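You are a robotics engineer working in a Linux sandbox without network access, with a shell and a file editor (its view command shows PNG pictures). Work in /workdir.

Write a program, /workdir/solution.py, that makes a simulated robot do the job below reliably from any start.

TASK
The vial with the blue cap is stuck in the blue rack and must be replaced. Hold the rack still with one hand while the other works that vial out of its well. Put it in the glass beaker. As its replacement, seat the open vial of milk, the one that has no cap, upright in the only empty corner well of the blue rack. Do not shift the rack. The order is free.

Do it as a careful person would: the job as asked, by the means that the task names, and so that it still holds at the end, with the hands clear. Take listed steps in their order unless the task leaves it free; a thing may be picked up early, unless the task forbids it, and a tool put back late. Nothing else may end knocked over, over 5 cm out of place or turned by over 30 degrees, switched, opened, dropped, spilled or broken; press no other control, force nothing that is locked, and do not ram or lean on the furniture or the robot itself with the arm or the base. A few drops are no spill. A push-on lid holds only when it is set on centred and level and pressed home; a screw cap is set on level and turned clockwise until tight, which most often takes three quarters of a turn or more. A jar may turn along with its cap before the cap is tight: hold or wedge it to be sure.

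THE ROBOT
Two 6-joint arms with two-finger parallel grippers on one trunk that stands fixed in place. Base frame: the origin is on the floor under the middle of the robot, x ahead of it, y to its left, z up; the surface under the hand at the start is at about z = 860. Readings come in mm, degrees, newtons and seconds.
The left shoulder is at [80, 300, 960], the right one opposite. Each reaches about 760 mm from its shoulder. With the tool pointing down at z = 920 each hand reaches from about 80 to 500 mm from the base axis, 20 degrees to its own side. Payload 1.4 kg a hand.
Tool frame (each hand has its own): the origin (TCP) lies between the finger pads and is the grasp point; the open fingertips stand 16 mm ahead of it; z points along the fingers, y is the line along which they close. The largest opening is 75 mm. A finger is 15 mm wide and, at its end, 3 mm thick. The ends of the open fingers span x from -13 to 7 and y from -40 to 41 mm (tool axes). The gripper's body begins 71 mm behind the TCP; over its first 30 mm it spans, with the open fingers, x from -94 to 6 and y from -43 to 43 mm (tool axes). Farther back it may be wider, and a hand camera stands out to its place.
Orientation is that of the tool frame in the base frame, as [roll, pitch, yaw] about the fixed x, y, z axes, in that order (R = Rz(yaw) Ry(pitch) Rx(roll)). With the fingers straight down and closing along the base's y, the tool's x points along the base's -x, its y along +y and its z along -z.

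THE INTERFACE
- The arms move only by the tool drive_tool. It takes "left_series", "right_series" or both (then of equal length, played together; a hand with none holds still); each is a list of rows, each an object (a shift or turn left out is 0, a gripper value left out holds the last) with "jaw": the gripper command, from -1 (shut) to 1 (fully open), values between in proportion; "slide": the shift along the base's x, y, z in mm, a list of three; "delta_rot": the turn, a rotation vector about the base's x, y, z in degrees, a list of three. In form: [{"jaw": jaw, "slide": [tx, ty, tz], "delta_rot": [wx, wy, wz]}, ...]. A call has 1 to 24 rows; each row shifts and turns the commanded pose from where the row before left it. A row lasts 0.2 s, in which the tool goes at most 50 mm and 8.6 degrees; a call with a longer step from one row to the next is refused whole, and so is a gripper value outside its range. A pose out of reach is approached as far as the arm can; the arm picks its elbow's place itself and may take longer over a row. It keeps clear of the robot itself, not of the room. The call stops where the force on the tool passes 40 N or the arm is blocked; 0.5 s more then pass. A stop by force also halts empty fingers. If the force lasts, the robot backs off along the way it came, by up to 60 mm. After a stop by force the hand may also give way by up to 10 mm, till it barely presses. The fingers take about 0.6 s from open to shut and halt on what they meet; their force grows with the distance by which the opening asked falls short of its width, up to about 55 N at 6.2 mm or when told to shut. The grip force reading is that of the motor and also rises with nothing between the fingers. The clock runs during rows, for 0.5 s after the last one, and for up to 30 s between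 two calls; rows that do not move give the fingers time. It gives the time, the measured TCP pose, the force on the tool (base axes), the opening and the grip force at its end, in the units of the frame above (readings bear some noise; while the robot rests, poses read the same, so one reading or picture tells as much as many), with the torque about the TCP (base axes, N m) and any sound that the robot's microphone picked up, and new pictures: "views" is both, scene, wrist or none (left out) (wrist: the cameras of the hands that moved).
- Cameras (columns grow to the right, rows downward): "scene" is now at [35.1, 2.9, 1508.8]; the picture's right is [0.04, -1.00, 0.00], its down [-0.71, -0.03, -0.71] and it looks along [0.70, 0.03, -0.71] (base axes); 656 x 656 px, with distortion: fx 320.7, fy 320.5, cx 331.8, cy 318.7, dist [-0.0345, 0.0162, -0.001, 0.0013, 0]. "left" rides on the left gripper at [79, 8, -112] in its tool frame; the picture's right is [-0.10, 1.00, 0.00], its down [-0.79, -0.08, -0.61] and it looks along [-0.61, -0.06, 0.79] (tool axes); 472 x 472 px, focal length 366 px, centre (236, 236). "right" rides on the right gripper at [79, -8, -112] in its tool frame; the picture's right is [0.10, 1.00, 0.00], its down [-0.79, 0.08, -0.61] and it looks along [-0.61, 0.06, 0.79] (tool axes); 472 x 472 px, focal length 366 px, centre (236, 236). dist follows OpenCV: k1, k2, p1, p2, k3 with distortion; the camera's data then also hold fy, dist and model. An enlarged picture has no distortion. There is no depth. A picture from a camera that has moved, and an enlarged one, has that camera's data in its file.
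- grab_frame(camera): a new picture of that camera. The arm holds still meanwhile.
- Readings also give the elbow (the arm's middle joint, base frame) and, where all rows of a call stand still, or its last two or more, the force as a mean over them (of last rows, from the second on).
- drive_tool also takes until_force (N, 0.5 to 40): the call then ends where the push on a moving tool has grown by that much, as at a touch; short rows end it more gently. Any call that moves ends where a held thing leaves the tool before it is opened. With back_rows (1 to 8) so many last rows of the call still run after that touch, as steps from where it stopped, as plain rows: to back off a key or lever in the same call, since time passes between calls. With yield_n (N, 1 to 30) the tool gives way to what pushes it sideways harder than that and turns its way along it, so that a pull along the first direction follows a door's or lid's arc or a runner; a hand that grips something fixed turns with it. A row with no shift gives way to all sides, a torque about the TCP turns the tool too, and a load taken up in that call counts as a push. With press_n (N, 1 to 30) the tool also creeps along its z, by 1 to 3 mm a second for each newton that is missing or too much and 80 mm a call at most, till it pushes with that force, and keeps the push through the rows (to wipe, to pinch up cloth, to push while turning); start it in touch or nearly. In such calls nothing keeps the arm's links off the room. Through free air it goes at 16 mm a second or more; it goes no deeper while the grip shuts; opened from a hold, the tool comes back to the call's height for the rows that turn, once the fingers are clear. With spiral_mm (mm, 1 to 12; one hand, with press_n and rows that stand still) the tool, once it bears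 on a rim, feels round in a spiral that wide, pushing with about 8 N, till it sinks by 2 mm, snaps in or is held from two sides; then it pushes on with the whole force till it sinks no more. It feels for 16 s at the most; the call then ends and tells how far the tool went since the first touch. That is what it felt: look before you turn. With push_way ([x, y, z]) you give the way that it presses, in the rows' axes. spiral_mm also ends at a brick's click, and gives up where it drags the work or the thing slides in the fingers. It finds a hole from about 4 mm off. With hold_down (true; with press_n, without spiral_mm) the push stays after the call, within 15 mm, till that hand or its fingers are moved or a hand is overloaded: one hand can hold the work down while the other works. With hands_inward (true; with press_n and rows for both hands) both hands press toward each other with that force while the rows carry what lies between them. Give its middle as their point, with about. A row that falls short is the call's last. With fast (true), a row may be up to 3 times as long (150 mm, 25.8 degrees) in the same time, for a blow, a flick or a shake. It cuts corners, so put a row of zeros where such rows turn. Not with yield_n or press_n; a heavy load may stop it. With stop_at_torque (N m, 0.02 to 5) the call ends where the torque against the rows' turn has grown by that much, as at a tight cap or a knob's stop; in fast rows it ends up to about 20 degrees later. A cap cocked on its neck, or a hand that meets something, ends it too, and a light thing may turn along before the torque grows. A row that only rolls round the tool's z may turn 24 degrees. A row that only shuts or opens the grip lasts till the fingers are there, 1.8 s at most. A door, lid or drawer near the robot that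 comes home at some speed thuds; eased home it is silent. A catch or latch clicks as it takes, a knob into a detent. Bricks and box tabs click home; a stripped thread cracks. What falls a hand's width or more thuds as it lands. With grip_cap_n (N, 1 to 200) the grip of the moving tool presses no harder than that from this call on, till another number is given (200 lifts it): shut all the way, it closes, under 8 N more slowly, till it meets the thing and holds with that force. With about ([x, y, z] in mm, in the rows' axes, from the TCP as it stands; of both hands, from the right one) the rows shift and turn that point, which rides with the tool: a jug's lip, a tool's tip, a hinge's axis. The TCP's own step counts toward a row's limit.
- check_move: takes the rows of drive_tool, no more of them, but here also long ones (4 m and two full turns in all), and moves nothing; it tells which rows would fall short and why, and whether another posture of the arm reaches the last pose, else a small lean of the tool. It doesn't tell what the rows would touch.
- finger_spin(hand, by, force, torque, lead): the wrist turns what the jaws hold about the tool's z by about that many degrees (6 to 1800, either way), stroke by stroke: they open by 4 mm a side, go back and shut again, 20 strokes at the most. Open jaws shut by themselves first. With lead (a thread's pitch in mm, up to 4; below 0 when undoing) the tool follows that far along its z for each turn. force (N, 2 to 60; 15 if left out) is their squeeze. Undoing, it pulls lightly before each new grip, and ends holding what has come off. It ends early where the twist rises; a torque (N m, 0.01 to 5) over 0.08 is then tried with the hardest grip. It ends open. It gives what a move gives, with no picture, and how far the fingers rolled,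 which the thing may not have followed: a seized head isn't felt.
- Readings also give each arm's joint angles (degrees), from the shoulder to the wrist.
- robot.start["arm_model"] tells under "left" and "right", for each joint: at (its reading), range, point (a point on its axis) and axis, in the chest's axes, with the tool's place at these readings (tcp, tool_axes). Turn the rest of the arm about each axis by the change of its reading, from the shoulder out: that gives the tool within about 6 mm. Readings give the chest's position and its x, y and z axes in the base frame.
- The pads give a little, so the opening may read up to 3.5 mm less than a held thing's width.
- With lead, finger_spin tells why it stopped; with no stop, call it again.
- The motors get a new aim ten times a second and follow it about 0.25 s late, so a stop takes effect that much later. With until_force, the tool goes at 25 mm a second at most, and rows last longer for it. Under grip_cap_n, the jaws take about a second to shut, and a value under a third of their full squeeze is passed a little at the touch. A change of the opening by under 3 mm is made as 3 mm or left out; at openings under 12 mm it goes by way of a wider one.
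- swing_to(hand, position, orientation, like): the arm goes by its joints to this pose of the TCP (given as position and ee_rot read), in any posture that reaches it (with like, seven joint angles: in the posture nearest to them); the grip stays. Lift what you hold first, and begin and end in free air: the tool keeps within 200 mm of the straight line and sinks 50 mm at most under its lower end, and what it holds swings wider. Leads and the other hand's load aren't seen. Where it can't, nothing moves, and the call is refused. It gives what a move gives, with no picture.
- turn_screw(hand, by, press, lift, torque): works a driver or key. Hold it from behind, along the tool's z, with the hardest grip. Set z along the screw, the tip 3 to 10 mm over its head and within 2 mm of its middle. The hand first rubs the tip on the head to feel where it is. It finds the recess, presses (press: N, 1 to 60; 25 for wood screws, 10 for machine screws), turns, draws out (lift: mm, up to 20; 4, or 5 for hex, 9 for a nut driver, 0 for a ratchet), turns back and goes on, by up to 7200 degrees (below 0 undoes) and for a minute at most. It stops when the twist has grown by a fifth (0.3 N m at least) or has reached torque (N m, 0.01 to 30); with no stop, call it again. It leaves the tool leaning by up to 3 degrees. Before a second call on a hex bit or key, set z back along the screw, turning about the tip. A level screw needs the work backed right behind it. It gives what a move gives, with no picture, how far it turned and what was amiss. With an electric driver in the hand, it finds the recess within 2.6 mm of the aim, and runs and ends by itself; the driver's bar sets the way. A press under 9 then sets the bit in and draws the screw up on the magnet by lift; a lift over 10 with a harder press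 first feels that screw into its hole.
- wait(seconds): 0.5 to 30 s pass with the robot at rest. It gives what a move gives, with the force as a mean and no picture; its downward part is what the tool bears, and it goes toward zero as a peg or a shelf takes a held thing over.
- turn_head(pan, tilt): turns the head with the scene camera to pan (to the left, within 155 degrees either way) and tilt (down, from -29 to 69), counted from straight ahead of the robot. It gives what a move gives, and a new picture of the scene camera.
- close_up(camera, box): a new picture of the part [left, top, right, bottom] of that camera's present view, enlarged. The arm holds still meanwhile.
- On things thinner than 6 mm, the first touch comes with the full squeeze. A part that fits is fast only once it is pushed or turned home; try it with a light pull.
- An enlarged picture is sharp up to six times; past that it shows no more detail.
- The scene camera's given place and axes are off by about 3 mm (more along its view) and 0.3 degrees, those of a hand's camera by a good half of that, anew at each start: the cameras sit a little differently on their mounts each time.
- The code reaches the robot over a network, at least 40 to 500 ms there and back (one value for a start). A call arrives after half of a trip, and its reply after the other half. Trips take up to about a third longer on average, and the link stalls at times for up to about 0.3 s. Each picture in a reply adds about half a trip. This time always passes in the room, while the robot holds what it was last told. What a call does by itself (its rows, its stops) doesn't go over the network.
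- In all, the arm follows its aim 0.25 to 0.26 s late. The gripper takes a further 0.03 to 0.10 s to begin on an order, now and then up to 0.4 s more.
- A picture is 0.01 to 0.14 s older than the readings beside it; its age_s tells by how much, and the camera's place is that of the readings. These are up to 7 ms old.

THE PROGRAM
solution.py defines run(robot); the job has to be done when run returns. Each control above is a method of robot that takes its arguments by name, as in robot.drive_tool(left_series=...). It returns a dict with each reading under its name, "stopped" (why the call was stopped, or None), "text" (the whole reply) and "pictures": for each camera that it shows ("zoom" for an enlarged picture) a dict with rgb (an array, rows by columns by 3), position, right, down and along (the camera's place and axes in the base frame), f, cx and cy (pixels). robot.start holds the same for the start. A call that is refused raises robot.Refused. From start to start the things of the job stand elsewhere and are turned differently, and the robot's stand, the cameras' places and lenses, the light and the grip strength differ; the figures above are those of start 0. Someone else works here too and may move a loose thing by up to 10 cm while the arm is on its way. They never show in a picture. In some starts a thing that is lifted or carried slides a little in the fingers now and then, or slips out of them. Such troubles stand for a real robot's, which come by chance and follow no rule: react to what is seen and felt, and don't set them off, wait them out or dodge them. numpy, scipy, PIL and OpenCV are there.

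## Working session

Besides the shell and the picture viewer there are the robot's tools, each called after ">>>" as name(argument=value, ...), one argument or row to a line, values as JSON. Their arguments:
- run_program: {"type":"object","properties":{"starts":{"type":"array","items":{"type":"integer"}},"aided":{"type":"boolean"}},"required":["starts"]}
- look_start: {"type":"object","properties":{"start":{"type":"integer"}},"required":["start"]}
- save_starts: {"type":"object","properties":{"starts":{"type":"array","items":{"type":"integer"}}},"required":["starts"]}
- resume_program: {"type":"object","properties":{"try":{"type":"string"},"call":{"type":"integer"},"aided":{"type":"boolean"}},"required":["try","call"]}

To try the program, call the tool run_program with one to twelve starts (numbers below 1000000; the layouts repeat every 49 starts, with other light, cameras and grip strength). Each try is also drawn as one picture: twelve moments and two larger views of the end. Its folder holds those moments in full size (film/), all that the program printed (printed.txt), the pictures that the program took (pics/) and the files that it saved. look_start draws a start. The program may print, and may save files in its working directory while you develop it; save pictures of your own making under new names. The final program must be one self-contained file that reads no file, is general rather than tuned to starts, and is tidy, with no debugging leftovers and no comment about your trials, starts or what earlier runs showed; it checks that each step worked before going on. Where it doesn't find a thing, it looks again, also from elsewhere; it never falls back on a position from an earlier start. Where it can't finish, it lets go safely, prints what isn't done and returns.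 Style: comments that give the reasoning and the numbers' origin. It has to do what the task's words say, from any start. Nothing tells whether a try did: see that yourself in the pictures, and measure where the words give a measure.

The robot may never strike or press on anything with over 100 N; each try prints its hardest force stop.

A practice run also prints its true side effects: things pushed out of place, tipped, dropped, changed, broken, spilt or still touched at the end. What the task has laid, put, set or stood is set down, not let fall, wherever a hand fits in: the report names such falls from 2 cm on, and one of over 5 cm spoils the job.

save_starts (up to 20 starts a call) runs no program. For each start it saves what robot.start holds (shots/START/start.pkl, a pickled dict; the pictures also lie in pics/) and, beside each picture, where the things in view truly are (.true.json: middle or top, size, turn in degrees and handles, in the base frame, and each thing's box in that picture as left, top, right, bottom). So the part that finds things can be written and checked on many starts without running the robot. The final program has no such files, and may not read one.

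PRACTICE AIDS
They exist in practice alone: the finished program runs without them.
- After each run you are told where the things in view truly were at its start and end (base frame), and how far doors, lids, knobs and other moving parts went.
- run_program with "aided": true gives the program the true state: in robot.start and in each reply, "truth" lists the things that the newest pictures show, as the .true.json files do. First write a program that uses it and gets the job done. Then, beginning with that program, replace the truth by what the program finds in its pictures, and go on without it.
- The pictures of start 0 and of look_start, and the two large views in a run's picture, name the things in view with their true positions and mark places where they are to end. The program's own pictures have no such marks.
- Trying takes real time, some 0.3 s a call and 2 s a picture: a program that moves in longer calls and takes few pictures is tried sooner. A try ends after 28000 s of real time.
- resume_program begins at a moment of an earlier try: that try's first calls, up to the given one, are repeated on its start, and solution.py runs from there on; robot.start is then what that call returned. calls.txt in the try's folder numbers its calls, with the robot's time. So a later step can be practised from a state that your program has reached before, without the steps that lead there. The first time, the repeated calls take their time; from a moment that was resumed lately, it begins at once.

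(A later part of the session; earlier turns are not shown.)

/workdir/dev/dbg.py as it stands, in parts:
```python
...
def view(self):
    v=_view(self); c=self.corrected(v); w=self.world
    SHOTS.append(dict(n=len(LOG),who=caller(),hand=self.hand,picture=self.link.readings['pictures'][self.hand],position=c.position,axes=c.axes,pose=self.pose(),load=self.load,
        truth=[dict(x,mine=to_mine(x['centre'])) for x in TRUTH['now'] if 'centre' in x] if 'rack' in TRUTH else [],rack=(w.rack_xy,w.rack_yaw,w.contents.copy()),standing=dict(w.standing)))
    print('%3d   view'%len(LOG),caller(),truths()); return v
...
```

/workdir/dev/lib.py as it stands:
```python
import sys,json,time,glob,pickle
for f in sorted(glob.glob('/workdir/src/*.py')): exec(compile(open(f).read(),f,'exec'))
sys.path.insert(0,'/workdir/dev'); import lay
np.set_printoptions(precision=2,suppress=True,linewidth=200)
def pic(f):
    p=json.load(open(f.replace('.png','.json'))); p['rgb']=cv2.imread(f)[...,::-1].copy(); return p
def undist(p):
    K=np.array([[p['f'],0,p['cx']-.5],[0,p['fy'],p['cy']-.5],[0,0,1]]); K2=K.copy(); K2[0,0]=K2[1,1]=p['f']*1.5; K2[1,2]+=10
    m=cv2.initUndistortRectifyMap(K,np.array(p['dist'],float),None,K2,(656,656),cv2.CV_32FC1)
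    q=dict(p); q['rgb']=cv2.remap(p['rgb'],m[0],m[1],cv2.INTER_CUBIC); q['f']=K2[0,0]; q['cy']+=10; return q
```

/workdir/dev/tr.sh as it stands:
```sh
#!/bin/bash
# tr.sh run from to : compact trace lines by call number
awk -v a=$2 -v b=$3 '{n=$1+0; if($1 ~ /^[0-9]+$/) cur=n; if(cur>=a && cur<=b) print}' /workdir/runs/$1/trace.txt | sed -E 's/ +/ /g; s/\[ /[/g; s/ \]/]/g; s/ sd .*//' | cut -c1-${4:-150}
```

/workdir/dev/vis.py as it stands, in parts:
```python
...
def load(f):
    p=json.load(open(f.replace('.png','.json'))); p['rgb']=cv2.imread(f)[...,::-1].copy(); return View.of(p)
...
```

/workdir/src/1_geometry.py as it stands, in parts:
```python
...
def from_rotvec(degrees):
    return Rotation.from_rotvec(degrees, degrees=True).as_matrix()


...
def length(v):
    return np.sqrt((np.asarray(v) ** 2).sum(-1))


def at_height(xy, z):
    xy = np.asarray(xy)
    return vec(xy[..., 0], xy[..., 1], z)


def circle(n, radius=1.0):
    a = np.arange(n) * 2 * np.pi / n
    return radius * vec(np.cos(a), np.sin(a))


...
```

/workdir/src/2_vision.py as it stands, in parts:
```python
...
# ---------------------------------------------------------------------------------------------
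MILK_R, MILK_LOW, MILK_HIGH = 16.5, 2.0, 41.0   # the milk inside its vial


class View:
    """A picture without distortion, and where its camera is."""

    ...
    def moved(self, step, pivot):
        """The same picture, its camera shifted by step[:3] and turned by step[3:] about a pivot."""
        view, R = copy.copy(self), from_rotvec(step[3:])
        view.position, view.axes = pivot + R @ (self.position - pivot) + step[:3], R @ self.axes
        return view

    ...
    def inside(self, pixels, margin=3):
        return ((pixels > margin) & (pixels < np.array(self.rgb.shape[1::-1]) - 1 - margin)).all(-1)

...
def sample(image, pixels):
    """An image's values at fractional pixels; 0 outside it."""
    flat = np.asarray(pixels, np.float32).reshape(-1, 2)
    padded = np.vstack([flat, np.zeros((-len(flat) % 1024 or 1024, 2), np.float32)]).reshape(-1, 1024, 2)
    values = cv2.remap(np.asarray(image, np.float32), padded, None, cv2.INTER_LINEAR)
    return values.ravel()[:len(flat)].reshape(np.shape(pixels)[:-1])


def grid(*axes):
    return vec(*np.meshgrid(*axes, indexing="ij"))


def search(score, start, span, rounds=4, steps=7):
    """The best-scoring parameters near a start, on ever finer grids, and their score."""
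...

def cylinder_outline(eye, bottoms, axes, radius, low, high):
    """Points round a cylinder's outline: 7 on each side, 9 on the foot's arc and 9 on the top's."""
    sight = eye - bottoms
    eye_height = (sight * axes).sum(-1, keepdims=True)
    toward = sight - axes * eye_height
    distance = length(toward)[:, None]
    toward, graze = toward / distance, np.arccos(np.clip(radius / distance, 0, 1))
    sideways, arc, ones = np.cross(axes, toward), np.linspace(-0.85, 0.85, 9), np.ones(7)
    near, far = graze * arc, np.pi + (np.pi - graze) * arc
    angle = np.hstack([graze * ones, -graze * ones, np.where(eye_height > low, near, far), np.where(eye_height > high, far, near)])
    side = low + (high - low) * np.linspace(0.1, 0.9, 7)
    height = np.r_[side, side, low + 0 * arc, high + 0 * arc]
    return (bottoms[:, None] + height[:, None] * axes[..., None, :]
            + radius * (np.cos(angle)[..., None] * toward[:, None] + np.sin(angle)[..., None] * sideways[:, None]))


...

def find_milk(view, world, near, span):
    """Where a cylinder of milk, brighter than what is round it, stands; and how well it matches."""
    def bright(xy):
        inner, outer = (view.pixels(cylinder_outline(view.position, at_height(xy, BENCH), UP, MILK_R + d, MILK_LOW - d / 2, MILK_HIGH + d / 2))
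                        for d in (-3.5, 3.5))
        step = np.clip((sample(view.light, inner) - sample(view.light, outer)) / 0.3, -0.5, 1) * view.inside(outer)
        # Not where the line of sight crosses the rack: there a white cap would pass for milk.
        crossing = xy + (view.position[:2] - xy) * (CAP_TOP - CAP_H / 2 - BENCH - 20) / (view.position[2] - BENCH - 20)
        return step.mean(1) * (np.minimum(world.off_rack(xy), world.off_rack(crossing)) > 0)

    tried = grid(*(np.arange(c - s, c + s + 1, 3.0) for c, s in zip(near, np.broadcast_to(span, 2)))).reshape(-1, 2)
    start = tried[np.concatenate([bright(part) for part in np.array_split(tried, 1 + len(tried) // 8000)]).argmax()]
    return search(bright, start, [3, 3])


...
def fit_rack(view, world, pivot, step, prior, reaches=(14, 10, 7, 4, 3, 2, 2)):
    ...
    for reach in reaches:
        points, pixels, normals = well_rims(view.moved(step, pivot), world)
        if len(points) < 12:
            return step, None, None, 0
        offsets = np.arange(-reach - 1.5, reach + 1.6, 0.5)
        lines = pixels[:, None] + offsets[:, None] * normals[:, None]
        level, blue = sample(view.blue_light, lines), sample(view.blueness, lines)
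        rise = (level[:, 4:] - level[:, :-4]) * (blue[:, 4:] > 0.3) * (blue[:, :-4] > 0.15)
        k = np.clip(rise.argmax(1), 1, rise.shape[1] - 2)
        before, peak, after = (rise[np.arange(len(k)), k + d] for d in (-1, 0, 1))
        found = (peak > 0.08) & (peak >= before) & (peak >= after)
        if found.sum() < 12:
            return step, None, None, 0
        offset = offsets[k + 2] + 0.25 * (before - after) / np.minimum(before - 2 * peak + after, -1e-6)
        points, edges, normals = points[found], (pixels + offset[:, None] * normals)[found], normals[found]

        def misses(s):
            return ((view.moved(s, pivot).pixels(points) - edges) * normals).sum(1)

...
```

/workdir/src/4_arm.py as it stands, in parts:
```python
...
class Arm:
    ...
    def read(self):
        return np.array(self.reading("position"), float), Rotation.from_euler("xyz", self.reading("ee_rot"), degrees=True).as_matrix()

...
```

>>> resume_program(
  try="016_start11",
  call=85,
  aided=true,
)

```text
start 11: the program ran to its end; ended at 182 s after 4 calls; force stops 0; side effects: spare vial is still touched; picture: runs/017_start11/film.png
truly, at the start (base frame, mm): sample rack middle [526.0, 164.0, 903.0], turned -93.0 degrees; lab beaker middle [521.0, -163.0, 907.0], turned -88.0 degrees; spare vial middle [439.0, -78.0, 898.0], turned 169.0 degrees; sample vial middle [465.0, 328.0, 923.0], turned -3.0 degrees; vial cap middle [465.0, 328.0, 958.0], turned -3.0 degrees; vial cap middle [456.0, 144.0, 958.0], turned -3.0 degrees; sample vial middle [600.0, 276.0, 923.0], turned -3.0 degrees; sample vial middle [603.0, 322.0, 923.0], turned -3.0 degrees; sample vial middle [598.0, 230.0, 923.0], turned -3.0 degrees; vial cap middle [600.0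, 276.0, 958.0], turned -3.0 degrees; vial cap middle [603.0, 322.0, 958.0], turned -3.0 degrees; vial cap middle [598.0, 230.0, 958.0], turned -3.0 degrees; sample vial middle [596.0, 184.0, 923.0], turned -3.0 degrees; vial cap middle [596.0, 184.0, 958.0], turned -3.0 degrees; mixer switch middle [648.0, -90.0, 896.0], turned to 0.0 degrees (shut 0.0, open 60.0); sample vial middle [594.0, 138.0, 923.0], turned -3.0 degrees
truly, at the end (base frame, mm): sample rack middle [526.0, 164.0, 903.0], turned -93.0 degrees; lab beaker middle [520.0, -162.0, 907.0], turned -87.0 degrees; spare vial middle [447.0, 9.0, 991.0], turned 177.0 degrees; vial cap middle [587.0, 0.0, 958.0], turned -3.0 degrees; vial cap middle [589.0, 46.0, 958.0], turned -3.0 degrees; sample vial middle [587.0, 0.0, 923.0], turned -3.0 degrees; vial cap middle [592.0, 92.0, 958.0], turned -3.0 degrees; sample vial middle [589.0, 46.0, 923.0], turned -3.0 degrees; sample vial middle [592.0, 92.0, 923.0], turned -3.0 degrees; vial cap middle [517.0, -162.0, 937.0], turned -45.0 degrees; vial cap middle [594.0, 138.0, 958.0], turned -3.0 degrees; sample vial middle [594.0, 138.0, 923.0], turned -3.0 degrees; vial cap middle [596.0, 184.0, 958.0], turned -3.0 degrees; vial cap middle [465.0, 328.0, 958.0], turned -3.0 degrees; sample vial middle [596.0, 184.0, 923.0], turned -3.0 degrees; sample vial middle [465.0, 328.0, 923.0], turned -3.0 degrees
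truly, parts that move: mixer switch turns from 0 (shut) to 60 (open) degrees: 0 at the start, 0 to 0 on the way, 0 at the end; right bench drawer slides from 0 (shut) to 360 (open) mm: 0 at the start, 0 to 0 on the way, 0 at the end; right bay front latch turns from 0 (shut) to 90 (open) degrees: 90 at the start, 90 to 90 on the way, 90 at the end; count button slides from 0 (shut) to 3 (open) mm: -0 at the start, -0 to -0 on the way, -0 at the end; mixer cup slides from 0 (shut) to 4 (open) mm: -0 at the start, -0 to -0 on the way, -0 at the end
{'position': array([ 195.6,  412.8, 1137.8]), 'right': array([-0.5213,  0.8517,  0.0541]), 'down': array([0.3198, 0.1363, 0.9376]), 'along': array([ 0.7912,  0.5061, -0.3434]), 'f': 862.6, 'cx': 250.2, 'cy': 533.4, 'age_s': 0.031} (472, 472, 3) ['stopped', '2.36 times; it has an f, cx and cy of its own', 'truth']
{'position': array([ 195.6,  412.8, 1137.8]), 'right': array([-0.5213,  0.8517,  0.0541]), 'down': array([0.3198, 0.1363, 0.9376]), 'along': array([ 0.7912,  0.5061, -0.3434]), 'f': 1725.2, 'cx': 311.5, 'cy': 1066.7, 'age_s': 0.043} (472, 472, 3) ['stopped', '4.72 times; it has an f, cx and cy of its own', 'truth']
{'position': array([ 345.1,  -74.8, 1053.9]), 'right': array([-0.6772,  0.7331, -0.0626]), 'down': array([0.0498, 0.1306, 0.9902]), 'along': array([ 0.7341,  0.6674, -0.125 ]), 'f': 862.6, 'cx': 250.2, 'cy': 533.4, 'age_s': 0.024} (472, 472, 3) ['stopped', '2.36 times; it has an f, cx and cy of its own', 'truth']
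{'position': array([ 345. ,  -74.8, 1053.9]), 'right': array([-0.6772,  0.7331, -0.0626]), 'down': array([0.0499, 0.1307, 0.9902]), 'along': array([ 0.7341,  0.6674, -0.125 ]), 'f': 1725.2, 'cx': 311.5, 'cy': 1066.7, 'age_s': 0.033} (472, 472, 3) ['stopped', '4.72 times; it has an f, cx and cy of its own', 'truth']
```

```bash
cd /workdir/dev; python - <<'E'
import pickle,cv2,numpy as np
z=pickle.load(open('../runs/017_start11/z.pkl','rb'))
cv2.imwrite('a.png',np.hstack([cv2.resize(np.ascontiguousarray(p['rgb'][::-1,::-1,::-1]),(800,800),interpolation=cv2.INTER_CUBIC) for p in z[2:]]))
np.set_printoptions(linewidth=250)
im=z[3]['rgb'].astype(float)
for row in (300,400):
    print(im[row-8:row+8,20:70,1].mean(0).round().astype(int)); print(im[row-8:row+8,420:470,1].mean(0).round().astype(int))
E
```

```text
[2 2 2 2 2 1 2 2 2 2 1 1 1 1 1 2 1 1 1 2 2 1 2 2 2 1 1 1 1 1 1 2 2 1 2 1 1 1 2 1 1 1 1 2 2 2 2 2 2 2]
[116 116 115 114 115 115 115 114 115 114 114 114 114 114 114 114 114 114 114 114 114 113 113 112 112 113 113 114 114 113 114 114 114 114 114 114 114 114 113 113 113 113 112 112 112 111 111 110 110 111]
[26 26 27 27 26 26 26 26 25 26 26 26 25 25 25 25 25 24 24 24 24 24 24 24 24 24 24 24 24 23 23 23 23 23 23 23 23 23 23 23 23 23 23 23 22 23 23 23 23 23]
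[115 114 114 114 114 113 112 112 113 113 112 113 113 113 113 112 112 112 112 112 112 112 112 111 111 112 112 112 112 111 111 110 110 110 111 111 110 110 111 110 109 109 110 110 109 109 109 108 109 109]
```

View /workdir/dev/a.png

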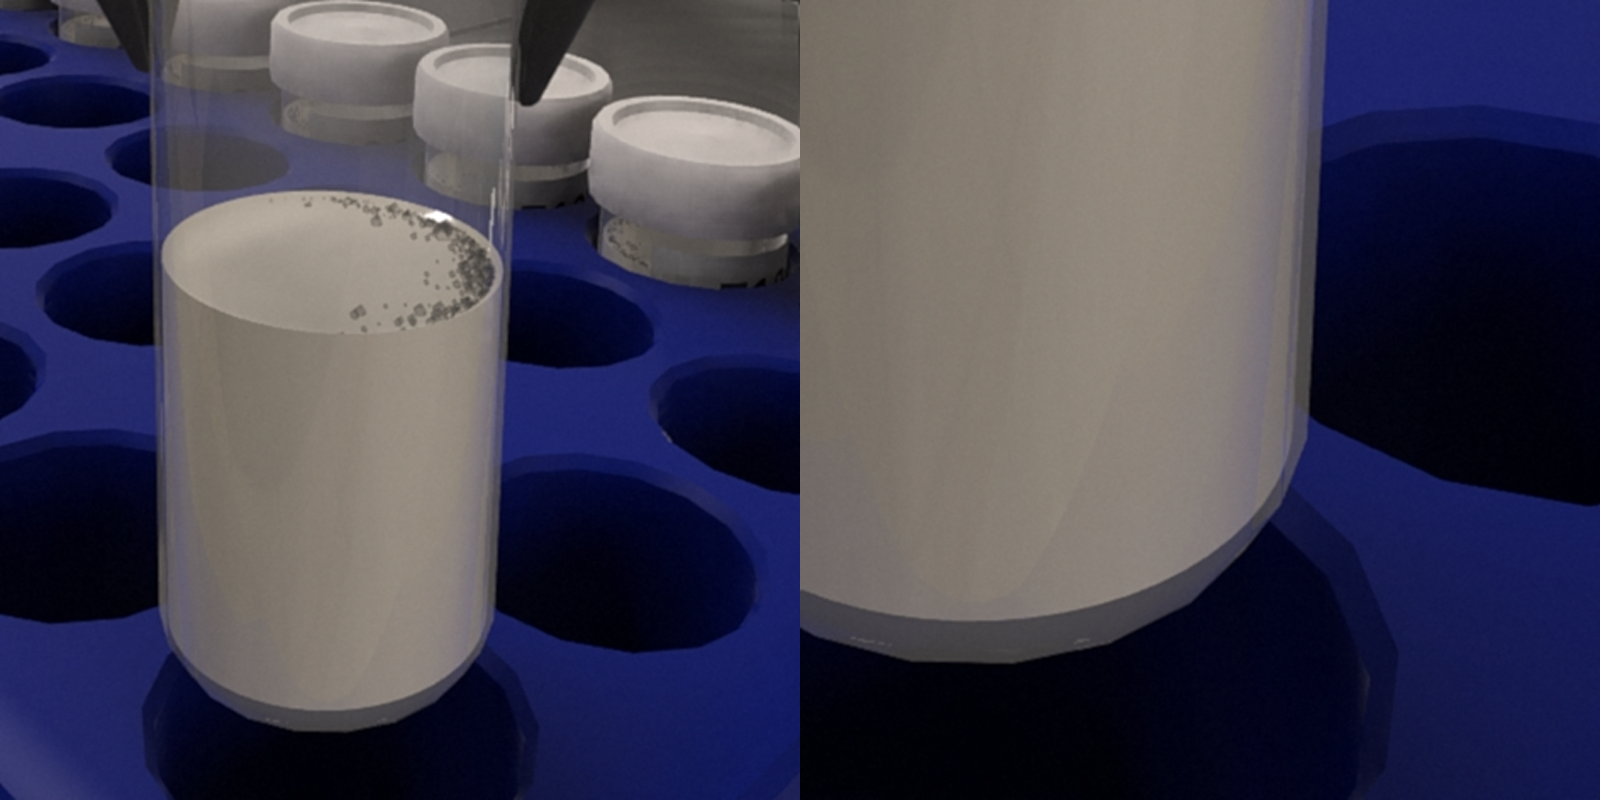

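```bash
cd /workdir; dev/tr.sh 016_start11 76 110 170; echo; dev/tr.sh 016_start18 160 192 170
```

```text
 76 162.5 R raise_to [434. -81.2 1063.7] b[435. -80.7 992.4] lag [-3.1 0.1 -3.9] [0. 0.2 0.3] F [-3 -2 -3] gap 34.7 26 
 77 164.6 R seat [391.7 -41.4 1045.8] b[392. -41. 974.6] lag [-0. -1.2 -6.6] [-0.6 0.9 -0.1] F [4 2 2] gap 34.7 27 
 78 view seat TRUE vial[514.7 -163.6 864.] t0 beaker[517.7 -163.6] vial[389.7 -38.6 978.] t3
 78 learn right 348 err [0.8 -12.4 -9.5 -1.9 1.8 -1.] change [-0.6 -0.6 0.5 0.3 -0. 0.1]
 79 168.7 R seat [444.9 1.2 1051.7] b[446.4 2.6 980.4] lag [-2. -1.8 -0.6] [0.1 0. 0.1] F [-3 -3 -2] gap 34.6 27 
 80 170.8 R seat [446.4 2.3 1039.8] b[447.7 3.6 968.6] lag [-1.6 -1.8 1.4] [0.2 0.1 0.1] F [0 -1 2] gap 34.6 27 
 81 172.9 R seat [446.9 2.8 1035.2] b[448.2 4. 964.] lag [-1.4 -1.8 3.1] [0.2 0.3 0.1] F [-1 -1 1] gap 34.6 27 
 82 174.5 R seat [447.7 3.2 1031.7] b[449.2 4.1 960.5] lag [-0.6 -1.6 2.8] [0.1 0.2 -0.2] F [2 -1 2] gap 34.6 27 
 83 view seat TRUE vial[514.7 -163.6 864.] t0 beaker[517.7 -163.6] vial[445.7 7.4 963.] t3
 83 learn right 344 err [1.5 -12.2 -9.5 -1.9 1.7 -0.8] change [-0.2 0.7 0.6 0.2 -0. 0.2]
 84 178.1 R seat [447.2 3.4 1021.6] b[448.5 4.4 950.3] lag [-0.6 -1.2 -0.7] [-0.1 0.4 -0.2] F [2 2 2] gap 34.6 26 
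 85 view seat TRUE vial[514.7 -163.6 864.] t0 beaker[517.7 -163.6] vial[444.7 7.4 953.] t3
 85 learn right 346 err [1.3 -11.7 -9.8 -1.8 1.8 -0.6] change [-0.1 0.7 -0.2 0.1 0. 0.2]
 86 181.3 R seat [447.3 4. 1016.] b[448.4 5. 944.7] lag [-0.3 -0.6 -2.2] [-0.2 0.6 -0.1] F [2 1 2] gap 34.6 27 
 87 182.8 R seat [447.2 3.9 1016.1] b[448.3 4.9 944.9] lag [-0.3 -0.1 -1.6] [-0.3 0.7 -0.1] F [3 2 2] gap 34.6 26 
 88 184.2 R seat [447. 3.7 1010.3] b[448. 4.6 939.1] lag [-0.4 0.5 -6.8] [-0.5 0.9 0.] F [3 2 2] gap 34.6 26 
 89 185.9 R seat [447.3 2.7 1010.2] b[448.3 3.5 939.] lag [-0. -0.1 -10.1] [-0.7 1.2 -0.] F [0 0 -2] gap 34.6 26 
 90 187.6 R seat [446.9 2.8 1012.8] b[448.2 3.9 941.5] lag [-0.3 -0.2 -10.8] [-0.7 1.2 -0.] F [1 1 -1] gap 34.6 26 
 91 view seat TRUE vial[514.7 -163.6 864.] t0 beaker[517.7 -163.6] vial[443.7 7.4 944.] t2
 91 learn right 346 err [0.9 -11.4 -10.5 -1.8 1.8 -0.6] change [-0.4 0.6 -0.7 -0. 0.1 0.1]
 92 190.6 R seat [447. 3.6 1012.1] b[448.4 4.8 940.9] lag [-0.1 0.1 -8.1] [-0.6 1.2 0.1] F [3 4 2] gap 34.6 26 
 93 192.1 R seat [446.8 3.4 1010.7] b[448.2 4.6 939.4] lag [-0.3 0.3 -7.1] [-0.6 1.3 0.2] F [4 2 2] gap 34.6 27 
 94 193.5 R seat [447.1 2.9 1010.] b[448.6 3.9 938.8] lag [-0.1 0. -6.2] [-0.7 1.2 -0.] F [5 2 2] gap 34.6 26 
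 95 view seat TRUE vial[514.7 -163.6 864.] t0 beaker[517.7 -163.6] vial[444.7 6.4 942.] t3
 95 learn right 335 err [1.1 -11.4 -10.6 -1.8 1.8 -0.6] change [0.1 0.1 -0.1 0. 0. 0.]
 96 197.1 R seat [446.6 3.4 1005.] b[448.1 4.4 933.7] lag [-0.6 0.5 -5.] [-0.8 1.3 -0.1] F [3 2 1] gap 34.6 26 
 97 198.8 R seat [447.7 2.2 999.4] b[449.3 3.3 928.2] lag [0.4 -0.4 -7.6] [-0.8 1.2 -0.3] F [3 3 0] gap 34.6 27 
 98 view seat TRUE vial[514.7 -163.6 864.] t0 beaker[517.7 -163.6] vial[444.7 6.4 931.] t3
 98 learn right 316 err [0.8 -11.2 -10.7 -1.8 1.9 -0.5] change [-0.3 0.4 -0.3 -0. 0. 0.1]
 99 202.4 R seat [446.2 3.5 990.9] b[448. 4.8 919.6] lag [-0.5 0.3 -4.8] [-0.6 1. -0.3] F [2 2 2] gap 34.6 26 
100 204.5 R seat [447.2 3.1 987.7] b[449.3 4.6 916.5] lag [0.1 0.1 -2.3] [-0.4 0.6 -0.4] F [2 1 1] gap 34.6 27 
101 206.2 R seat [446.6 3. 983.3] b[448.6 4.5 912.] lag [-0.3 0.1 -3.2] [-0.3 0.3 -0.2] F [3 2 1] gap 34.6 26 
102 208.2 R seat [447. 2.9 981.3] b[449. 4.5 910.1] lag [-0.1 -0.1 3.4] [-0.1 0. -0.2] F [0 0 2] gap 34.6 26 
103 210.3 R seat [446.8 2.5 975.9] b[448.8 4. 904.7] lag [-0.2 -0.5 5.2] [0.1 -0.3 -0.2] F [0 0 2] gap 34.6 27 
104 212.0 R seat [446.6 3.1 973.3] b[448.5 4.6 902.1] lag [-0.5 -0.3 6.3] [0.3 -0.5 -0.1] F [-1 0 2] gap 34.6 26 
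105 213.5 R seat [447.1 2.6 969.3] b[448.5 3.7 898.1] lag [-0.1 -0.8 4.3] [0.2 -0.3 -0.1] F [-1 0 0] gap 34.6 26 
106 view seat TRUE vial[514.7 -163.6 864.] t0 beaker[517.7 -163.6] vial[445.7 6.4 902.] t2
107 216.4 R let_go [447.1 2.7 968.3] b[448.4 3.7 897.] lag [-0.1 -0.7 3.2] [0.1 -0.2 -0.1] F [-2 -1 0] gap 40.5 0 
108 218.9 R let_go [436.6 -5. 986.8] lag [3.2 2.8 -2.4] [0. -0.1 0.] F [4 3 1] gap 40.5 0 
109 220.8 R let_go [414.9 -23.6 1019.] lag [2.1 1.3 -6.6] [-0.4 0.4 -0.1] F [2 2 -1] gap 40.5 0 
110 226.1 R park [303.4 -480.5 1077.2] lag [3.5 -0.4 -2.8] [0.1 -0. -0.1] F [2 -1 3] gap 40.5 0 
 find_beaker [518.7 -164.2 955.] 0.90

160 view seat TRUE beaker[588.5 -167.7] vial[433.5 309.3 988.] t1
160 learn left 178 err [-1.2 -0.2 -2.7 -0.5 0.7 -1.2] change [-0.3 -1.9 0.8 -0.2 -0.1 -0.3]
161 316.8 L seat [506.9 316.6 1044.3] b[512.7 317. 978.7] lag [-3. -2.5 -2.2] [0.1 0.9 -0.5] F [-4 0 -2] gap 31.7 27 
162 318.8 L seat [510.6 318.7 1036.1] b[517.6 319.2 970.7] lag [-1.2 -2. 2.6] [0.3 0.4 -0.5] F [2 0 3] gap 31.7 26 
163 320.7 L seat [510. 318.5 1026.4] b[516.5 319. 960.9] lag [-1.3 -2.4 0.4] [0.4 0.7 -0.6] F [1 0 2] gap 31.7 26 
164 view seat TRUE beaker[588.5 -167.7] vial[503.5 315.3 970.] t1
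164 learn left 81 err [-1.2 0.2 -3. -0.5 0.7 -1.2] change [0. -0.9 0.4 -0. -0.1 -0.1]
165 324.0 L seat [510.1 319.1 1020.6] b[516.9 319.3 955.1] lag [-1.2 -2. 2.3] [0.3 0.6 -0.6] F [1 -1 2] gap 31.7 27 
166 325.5 L seat [510.1 319.4 1016.9] b[517. 319.6 951.5] lag [-1. -1.7 2.7] [0.2 0.5 -0.5] F [1 0 2] gap 31.7 27 
167 326.9 L seat [510.3 319.3 1015.9] b[517.2 319.5 950.5] lag [-0.7 -1.7 3.3] [0.2 0.4 -0.5] F [1 -1 3] gap 31.7 27 
168 328.3 L seat [510. 319.2 1014.4] b[516.8 319.4 949.] lag [-0.7 -1.7 2.8] [0.1 0.5 -0.5] F [1 0 1] gap 31.7 27 
169 view seat TRUE beaker[588.5 -167.7] vial[504.5 317.3 958.] t1
169 learn left 82 err [-1.3 0.6 -2.9 -0.5 0.7 -1.2] change [-0.2 0.3 0.2 -0. -0. 0.1]
170 331.1 L seat [509.7 319.6 1011.3] b[516.6 319.8 945.9] lag [-1. -1.3 2.8] [0. 0.3 -0.5] F [0 0 1] gap 31.7 27 
171 332.5 L seat [509.8 319.5 1010.5] b[516.7 319.7 945.1] lag [-1. -1.1 3.2] [-0. 0.2 -0.4] F [2 -1 1] gap 31.7 27 
172 333.8 L seat [509.8 319.2 1010.] b[516.6 319.5 944.6] lag [-1.1 -1.2 3.4] [-0. 0.2 -0.2] F [-2 1 1] gap 31.7 26 
173 view seat TRUE beaker[588.5 -167.7] vial[504.5 318.3 954.] t1
173 learn left 87 err [-1.2 1.2 -2.7 -0.5 0.6 -1.1] change [0.1 0.7 0.2 -0. -0. 0.1]
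174 337.3 L seat [509.7 319.8 1008.] b[516.5 320.1 942.5] lag [-1.3 -0.9 6.2] [-0.1 0.2 -0.] F [-1 0 2] gap 31.7 27 
175 338.8 L seat [509.5 319.3 1003.8] b[516.3 319.6 938.3] lag [-1.7 -0.8 5.7] [-0.1 0.1 0.1] F [0 0 3] gap 31.7 26 
176 view seat TRUE beaker[588.5 -167.7] vial[503.5 318.3 947.] t1
176 learn left 94 err [-1.2 1.8 -2.7 -0.5 0.6 -1.] change [-0. 0.7 0.1 0. -0. 0.1]
177 342.1 L seat [511.4 319.7 998.6] b[518.4 320. 933.2] lag [-0. -0.1 6.7] [-0. 0. 0.2] F [-1 0 2] gap 31.7 26 
178 343.4 L seat [513.8 319.7 999.] b[521.5 319.9 933.6] lag [3.3 0.3 9.8] [-0.1 -0.8 0.2] F [2 0 3] gap 31.7 26 
179 344.9 L seat [515.1 318.8 998.6] b[523.4 319.2 933.4] lag [7.1 -0.2 12.4] [0. -1.8 0.1] F [-2 1 2] gap 31.7 28 
180 view seat TRUE beaker[588.5 -167.7] vial[509.5 318.3 942.] t2
180 learn left 85 err [-1. 2.6 -2.5 -0.4 0.6 -1.] change [0.2 1.1 0.3 0. -0.1 0.1]
181 348.3 L seat [516.5 320.9 989.1] b[525.6 321.8 923.9] lag [11.8 1.5 17.4] [0.5 -3.5 0.2] F [0 2 0] gap 31.7 27 
182 350.3 L seat [513.6 321.8 980.9] b[521.6 322.7 915.7] lag [13.2 3.6 17.4] [0.8 -3.8 0.4] F [2 -1 1] gap 31.7 26 
183 352.0 L seat [511.6 320.8 977.6] b[518.9 321.7 912.2] lag [13.5 4.3 17.] [1.1 -3.9 0.5] F [-3 1 0] gap 31.7 26 
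184 354.0 L seat [508.5 320.2 967.] b[514.5 320.8 901.5] lag [11.6 4.7 14.9] [1.2 -3.1 0.7] F [0 1 0] gap 31.7 27 
185 355.3 L seat [508.3 320.5 965.7] b[514.3 321. 900.2] lag [10.4 5.6 15.3] [1.3 -2.7 0.8] F [2 1 2] gap 31.7 26 
186 356.7 L seat [507.5 319.6 962.7] b[513.6 320.1 897.2] lag [8.5 5.5 13.] [1.4 -2.3 0.7] F [1 1 1] gap 31.7 27 
187 358.1 L seat [507.8 319.3 961.8] b[514. 319.4 896.3] lag [7.2 5.4 11.] [1.1 -2.1 0.9] F [0 2 1] gap 31.7 27 
188 359.4 L seat [507.9 319.3 961.7] b[514.1 319.4 896.2] lag [6. 5.5 9.2] [1.1 -1.8 0.9] F [-2 2 -1] gap 31.7 27 
189 view seat TRUE beaker[594.5 -167.7] vial[508.5 318.3 905.] t1
190 362.0 L let_go [505.8 316.9 960.1] b[511.4 316.4 894.6] lag [4. 3.2 7.6] [0.6 -1.2 0.3] F [-2 0 0] gap 41.6 0 
191 364.4 L let_go [486.8 315.4 974.8] lag [3.1 2.8 -1.7] [0.6 0.4 0.3] F [3 1 -1] gap 41.6 0 
192 366.1 L let_go [458.6 312.5 1007.4] lag [2. 1.8 -5.] [0.4 0.9 0.2] F [0 1 -3] gap 41.6 0 
```

```bash
cd /workdir/dev; cat > cal1.py <<'E'
from lib import *
from scipy.optimize import least_squares
z=pickle.load(open('../runs/017_start11/z.pkl','rb'))[2]
S={s['n']:s for s in pickle.load(open('../runs/016_start11/shots.pkl','rb'))}
s=S[85]
v=View(z); v.rgb=z['rgb'].astype(np.float32); v.position,v.axes=s['position'],s['axes']
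print(s['pose'][0]+s['pose'][1]@s['load'][0],[t['mine'] for t in s['truth'] if t['name']=='spare vial'],[t for t in s['truth'] if t['name']=='spare vial'])
np.set_printoptions(linewidth=250)
im=z['rgb'].astype(float)[::-1,::-1]
for row in (215,245,275,330): print(row,im[row-2:row+3,86:104,1].mean(0).round().astype(int),im[row-2:row+3,284:302,1].mean(0).round().astype(int))
print(im[410:436,194:200,1].mean(1).round().astype(int))
print(im[106:120,190:196,1].mean(1).round().astype(int))
im=cv2.resize(np.ascontiguousarray(z['rgb'][::-1,::-1,::-1][330:450,80:310]),None,fx=6,fy=6,interpolation=cv2.INTER_CUBIC)
cv2.imwrite('a.png',np.clip(im*2.0,0,255).astype(np.uint8))
E
python cal1.py
```

```text
[448.46   4.25 950.25] [array([ 514.74, -163.62,  902.  ]), array([444.74,   7.38, 991.  ])] [{'name': 'spare vial', 'centre': [517.0, -162.0, 902.0], 'size': [35.0, 35.0, 76.0], 'yaw': -45.0, 'tilt': 0, 'foot_top_z': [864.0, 940.0], 'mine': array([ 514.74, -163.62,  902.  ])}, {'name': 'spare vial', 'centre': [447.0, 9.0, 991.0], 'size': [35.0, 35.0, 76.0], 'yaw': 176.0, 'tilt': 3, 'foot_top_z': [952.0, 1030.0], 'mine': array([444.74,   7.38, 991.  ])}]
215 [ 42  43  42  42  43  51  63  70  69  62  75  96 101  96  95  98  98  99] [124 122 120 119 117 115 112 109 103  93  77  77  80  75  56  40  37  37]
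245 [41 40 40 41 40 45 59 63 72 81 71 86 95 96 94 95 97 99] [119 117 115 113 114 112 106  98  87  80  80  80  72  48  37  38  37  36]
275 [ 6  6  5  6  5  6 29 56 62 64 66 73 88 93 94 94 94 95] [115 114 117 114 104  98  92  83  77  77  73  52  28  21  22  22  23  23]
330 [ 3  3  4  3  2  1  5 47 84 86 81 75 75 87 91 92 94 95] [112 106  96  94  89  77  74  75  67  34   5   3   4   4   3   3   4   4]
[128 127 127 124 122 121 122 124 118  85  69  71  71  70  70  69  68  69  66  68  63  37   7   0   1   1]
[ 79  80  79  75  72  73 109 162 171 164 155 155 161 166]
```

View /workdir/dev/a.png

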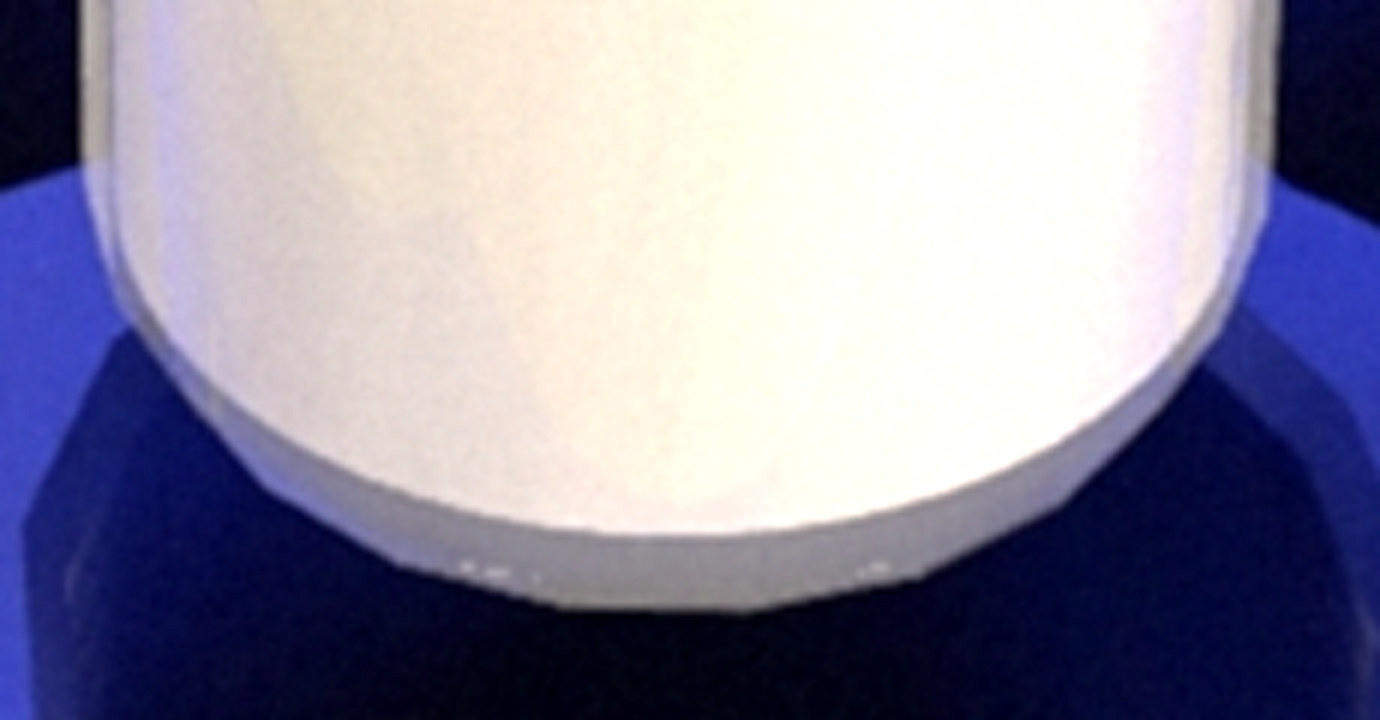

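```bash
cd /workdir; cp -r src dev/src_v1; python - <<'E'
s=open('src/2_vision.py').read()
a=s.index('def cylinder_outline'); b=s.index('def find_milk')
new='''def cylinder_outline(eye, bottoms, axes, radius, low, high, liquid=False, n=9):
    """Points round the outline of cylinders: n on each side, on the foot's arc and on the top's."""
    def rim(height, axis):
        """A cross-section's middle, two radii (to the eye, and across), and how the eye sees it."""
        middle = bottoms + height * axes
        sight = eye - middle
        over = (sight * axis).sum(-1, keepdims=True)
        toward = sight - axis * over
        distance = length(toward)[:, None]
        toward = toward / distance
        return middle, radius * toward, radius * np.cross(axis, toward), over > 0, np.arccos(np.clip(radius / distance, 0, 1))

    def arc(middle, toward, across, angle):
        return middle[:, None] + np.cos(angle)[..., None] * toward[:, None] + np.sin(angle)[..., None] * across[:, None]

    *foot, from_above, graze = rim(low, axes)
    spread = np.linspace(-0.85, 0.85, n)
    near, far = graze * spread, np.pi + (np.pi - graze) * spread
    rise = (high - low) * np.linspace(0.1, 0.9, n)[:, None] * axes[..., None, :]
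    *top, top_from_above, _ = rim(high, UP if liquid else axes)       # a liquid's top stays level
    return np.concatenate([arc(*foot, graze) + rise, arc(*foot, -graze) + rise, arc(*foot, np.where(from_above, near, far)),
                           arc(*top, np.where(top_from_above, far, near))], 1)


def vial_outline(view, vial, bottoms, axes, grown=0.0, n=9):
    """Pixels round what shows well of a vial, its milk or its blue cap, grown by some mm."""
    radius, low, high = SHOWN_PART[vial]
    return view.pixels(cylinder_outline(view.position, bottoms, axes, radius + grown, low - grown, high + grown, vial == "milk", n))


def vial_match(view, vial, bottoms, axes, width):
    """How well vials at these poses lie on a picture (1: fully)."""
    inner, outer = (vial_outline(view, vial, bottoms, axes, grown) for grown in (-width, width))
    blue = sample(view.blue, inner)
    step = sample(view.light, inner) - sample(view.light, outer)
    if vial == "milk":      # glare on the steel can be brighter than milk, but that is the exception
        match = np.tanh(np.maximum(step, -0.5 * step) / 0.3) * (1 - blue)
    else:
        match = np.tanh((np.abs(step) + blue - sample(view.blue, outer)) / 0.6) * blue
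    return (match * view.inside(outer)).mean(1)


def steepest(rise, offsets, least):
    """Where each row of rises peaks, to a fraction of a step, and whether that peak is an edge."""
    k = np.clip(rise.argmax(1), 1, rise.shape[1] - 2)
    before, peak, after = (rise[np.arange(len(k)), k + d] for d in (-1, 0, 1))
    fraction = 0.5 * (before - after) / np.minimum(before - 2 * peak + after, -1e-6)
    return offsets[k] + fraction * (offsets[1] - offsets[0]), (peak > least) & (peak >= before) & (peak >= after)


def robust_fit(misses, step, prior, spread):
    """Gauss-Newton that discounts outliers. Also gives the data's information matrix and vector."""
    for _ in range(3):
        miss = misses(step)
        slopes = np.array([misses(step + 0.01 * e) - miss for e in np.eye(len(step))]).T / 0.01
        weight = 1 / (1 + (2 * miss / spread) ** 2) / spread**2
        information = slopes.T @ (slopes * weight[:, None])
        evidence = information @ step - slopes.T @ (weight * miss)
        step = np.linalg.solve(information + prior, evidence)
    return step, information, evidence


def fit_vial(view, vial, bottom, frame, doubt):
    """Lay a vial on a hand's picture. Gives its bottom, its axis and the share of its outline found.

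    It is expected at a bottom, along the third of a frame's axes, and is in doubt by some mm along
    each of these axes and some degrees about the first two.
    """
    def pose(steps):
        axes = from_rotvec(at_height(steps[:, 3:], 0))[:, :, 2] @ frame.T
        return bottom + steps[:, :3] @ frame.T + PAD_HEIGHT * (frame[:, 2] - axes), axes

    def outline(step, grown=0.0):
        return vial_outline(view, vial, *pose(step[None]), grown, 25)[0]

    doubt = np.array(doubt, float)
    tried = grid(*(np.arange(-(2.5 * d // 3), 2.5 * d // 3 + 1) * 3 for d in doubt)).reshape(-1, 5)
    rough = vial_match(view, vial, *pose(tried), 3.0) - 0.004 * length(tried / doubt) ** 2
    step = search(lambda steps: vial_match(view, vial, *pose(steps), 1.5) - 0.004 * length(steps / doubt) ** 2,
                  tried[rough.argmax()], np.minimum(doubt, 3), rounds=3, steps=5)[0]
    # Along the sides the glass, 1 mm farther out, competes with the milk: trust them less.
    trust = np.repeat([4, 1], 50) if vial == "milk" else np.ones(100)
    for reach in (2.0, 1.2, 0.8, 0.6):
        pixels = outline(step)
        outward = outline(step, 1.0) - pixels
        along = np.gradient(pixels.reshape(4, -1, 2), axis=1).reshape(-1, 2)
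        normals = vec(along[:, 1], -along[:, 0]) / length(along)[:, None]
        normals *= np.sign((normals * outward).sum(1))[:, None]
        scale = view.f / length(bottom - view.position)             # pixels to the mm
        offsets = np.arange(-reach * scale - 1.5, reach * scale + 1.6, 0.5)
        lines = pixels[:, None] + offsets[:, None] * normals[:, None]
        if vial == "milk":      # the floor keeps out the glass's own edges, which are dimmer
            level = sample(view.rgb[..., 1], lines)
            level = np.maximum(level / (level[:, :3].mean(1, keepdims=True) + 5), 0.55)
        else:
            level = sample(view.blueness, lines)
        offset, found = steepest(level[:, :-4] - level[:, 4:], offsets[2:-2], 0.04)
        found &= view.inside(lines).all(1)
        edges = pixels + offset[:, None] * normals

        def misses(s):
            return (((outline(s) - edges) * normals).sum(1) / scale)[found]

        step = robust_fit(misses, step, np.diag(doubt**-2), 0.6 * reach * trust[found])[0]
    bottoms, axes = pose(step[None])
    DEBUG.update(edges=edges[found], pixels=outline(step), miss=misses(step), found=found)
    return bottoms[0], axes[0], (np.abs(misses(step)) < 0.25 * trust[found]).sum() / len(trust)


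'''
s=s[:a]+new+s[b:]
s=s.replace('''MILK_R, MILK_LOW, MILK_HIGH = 16.5, 2.0, 41.0   # the milk inside its vial
''','''MILK_R, MILK_LOW, MILK_HIGH = 16.5, 2.0, 41.0   # the milk inside its vial
SHOWN_PART = {"milk": (MILK_R, MILK_LOW, MILK_HIGH), "blue": (CAP_R, CAPPED_H - CAP_H, CAPPED_H)}
PAD_HEIGHT = 60.0                   # about where the pads hold a vial, so where it pivots
DEBUG = {}
''')
a=s.index('        k = np.clip(rise.argmax(1), 1, rise.shape[1] - 2)\n        before, peak, after = (rise[np.arange(len(k)), k + d] for d in (-1, 0, 1))\n        found')
s=s[:a]+'''        offset, found = steepest(rise, offsets[2:-2], 0.08)
        if found.sum() < 12:
            return step, None, None, 0
        points, edges, normals = points[found], (pixels + offset[:, None] * normals)[found], normals[found]

        def misses(s):
            return ((view.moved(s, pivot).pixels(points) - edges) * normals).sum(1)

        step, information, evidence = robust_fit(misses, step, prior, 0.5 * reach)
    return step, information, evidence, int((np.abs(misses(step)) < 1).sum())

'''
open('src/2_vision.py','w').write(s)
E
cd dev; cat > cal2.py <<'E'
from lib import *
from scipy.optimize import least_squares
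z=pickle.load(open('../runs/017_start11/z.pkl','rb'))[2]
S={s['n']:s for s in pickle.load(open('../runs/016_start11/shots.pkl','rb'))}
s=S[85]
v=View(z); v.position,v.axes=s['position'],s['axes']
p,R=s['pose']; b=p+R@s['load'][0]; ax=R@s['load'][1]
fr=np.array([np.cross(R[:,1],ax),R[:,1],ax]).T
for part in [(16.5,2,41),(16.3,2.5,41),(16.3,2.5,42),(16.3,2.5,40),(16,2.5,40),(16,2.5,39),(16,2.5,41)]:
    SHOWN_PART['milk']=part
    t=time.time(); r=fit_vial(v,'milk',b,fr,(3,1.5,4,1,4)); m=np.full(100,np.nan); m[DEBUG['found']]=DEBUG['miss']
    print(part,r[0],np.degrees(r[1][:2]),r[2],np.nanmedian(m.reshape(4,25),1),np.nanmedian(np.abs(m.reshape(4,25)),1),round(time.time()-t,2))
print(m.reshape(4,25))
im=cv2.resize(np.ascontiguousarray(z['rgb'][...,::-1]),None,fx=2,fy=2,interpolation=cv2.INTER_CUBIC)
for q in DEBUG['pixels']: cv2.circle(im,tuple(np.round(q*2+.5).astype(int)),1,(0,255,0),-1)
for q in DEBUG['edges']: cv2.circle(im,tuple(np.round(q*2+.5).astype(int)),1,(0,0,255),-1)
cv2.imwrite('a.png',im[::-1,::-1])
E
python cal2.py
```

```text
(16.5, 2, 41) [450.27   8.07 949.59] [-3.08 -1.36] 0.83 [-0.25 -0.12  0.    0.03] [0.25 0.21 0.1  0.05] 0.14
(16.3, 2.5, 41) [449.11   6.89 949.71] [-1.59 -0.12] 0.78 [-0.2  -0.24  0.03  0.03] [0.2  0.25 0.08 0.08] 0.14
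(16.3, 2.5, 42) [450.55   8.6  948.44] [-2.64 -1.72] 0.69 [-0.55 -0.18 -0.    0.03] [0.55 0.29 0.12 0.07] 0.13
(16.3, 2.5, 40) [447.51   5.25 951.22] [-0.87  1.03] 0.85 [ 0.02 -0.29  0.02  0.02] [0.07 0.29 0.06 0.07] 0.13
(16, 2.5, 40) [446.78   4.67 951.45] [0.03 1.33] 0.8 [-0.11 -0.31  0.01  0.01] [0.11 0.38 0.03 0.09] 0.14
(16, 2.5, 39) [445.03   3.07 953.21] [0.3  1.96] 0.85 [ 0.06 -0.23 -0.01  0.  ] [0.07 0.3  0.04 0.08] 0.13
(16, 2.5, 41) [448.4    6.33 949.81] [-0.41  0.39] 0.78 [-0.41 -0.23 -0.    0.04] [0.41 0.3  0.07 0.1 ] 0.14
[[-0.56 -0.49 -0.56 -0.49 -0.4  -0.56 -0.43 -0.32 -0.54 -0.4    nan -0.53 -0.47 -0.53 -0.48 -0.39 -0.44 -0.37 -0.27 -0.33 -0.28 -0.28 -0.22 -0.15 -0.18]
 [  nan   nan   nan -0.14 -0.23 -0.29 -0.37 -0.4  -0.52 -0.61 -0.62 -0.7    nan   nan   nan   nan   nan   nan  0.52   nan  0.21  0.3  -0.04 -0.04  0.21]
 [-0.54 -0.   -0.01 -0.07 -0.06 -0.03 -0.03  0.03  0.02  0.06  0.08  0.09  0.09  0.11  0.13  0.11  0.06  0.03 -0.03 -0.1  -0.2  -0.35 -0.49   nan   nan]
 [ 0.04  0.08  0.12  0.11  0.12  0.1   0.15  0.16  0.08  0.04  0.08  0.05  0.01  0.01 -0.01 -0.06 -0.1  -0.16 -0.22 -0.3  -0.42 -0.52   nan   nan   nan]]
```

View /workdir/dev/a.png

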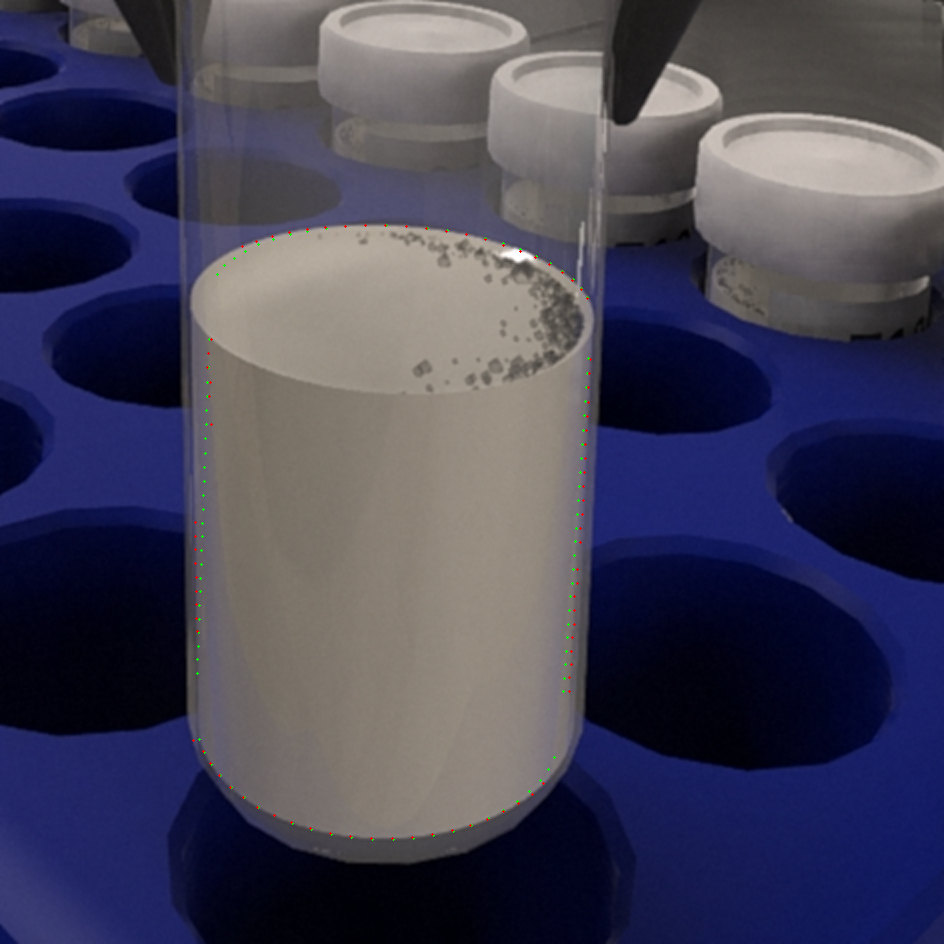

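```bash
cd /workdir/dev; sed -i 's/(3,1.5,4,1,4)/(3,2,4,2.5,4)/; s/for part in .*/for part in [(16.5,2.5,39),(16.5,2.5,40),(16.5,2.5,41),(16.5,2.5,42),(16.5,2.5,38),(16.3,2.5,39)]:/' cal2.py; python cal2.py
```

```text
(16.5, 2.5, 39) [446.45   4.03 952.66] [-1.12  1.77] 0.96 [ 0.27  0.08 -0.02 -0.01] [0.3  0.18 0.06 0.02] 0.15
(16.5, 2.5, 40) [448.14   5.39 951.12] [-1.88  1.25] 0.99 [ 0.1  -0.14  0.    0.01] [0.1  0.2  0.02 0.03] 0.15
(16.5, 2.5, 41) [449.65   6.88 949.66] [-2.53  0.31] 0.92 [-0.11 -0.22  0.01  0.02] [0.14 0.22 0.1  0.07] 0.17
(16.5, 2.5, 42) [450.93   8.53 948.67] [-3.97 -1.82] 0.81 [-0.31 -0.18  0.01  0.02] [0.31 0.18 0.17 0.07] 0.14
(16.5, 2.5, 38) [444.75   2.64 954.39] [-0.69  1.82] 0.92 [-0.15  0.12  0.   -0.03] [0.2  0.17 0.11 0.05] 0.14
(16.3, 2.5, 39) [445.87   3.57 952.98] [-0.85  1.9 ] 0.97 [ 0.15 -0.08 -0.02 -0.  ] [0.15 0.26 0.05 0.02] 0.14
[[ 0.6   0.18  0.58  0.54  0.39  0.57  0.53  0.08  0.01  0.08  0.15  0.28  0.24  0.13  0.19  0.13  0.13  0.18  0.14  0.12  0.15  0.09  0.1   0.14  0.08]
 [-0.25 -0.27 -0.29 -0.25  0.5   0.47  0.43  0.42  0.39  0.32  0.37 -0.39 -0.47 -0.54   nan  0.1   0.04 -0.01 -0.02 -0.06 -0.1  -0.13 -0.17 -0.2  -0.23]
 [-0.13  0.38  0.3   0.21  0.15  0.11  0.05  0.03  0.04 -0.03 -0.05 -0.01 -0.05 -0.08 -0.06 -0.06 -0.   -0.03 -0.01 -0.04 -0.04 -0.06 -0.04 -0.02  0.02]
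 [-0.01  0.04  0.02 -0.03 -0.01 -0.02  0.01  0.04  0.   -0.05  0.01 -0.05 -0.    0.04  0.03  0.03 -0.02  0.02  0.01  0.02 -0.02 -0.06 -0.08 -0.12 -0.14]]
```

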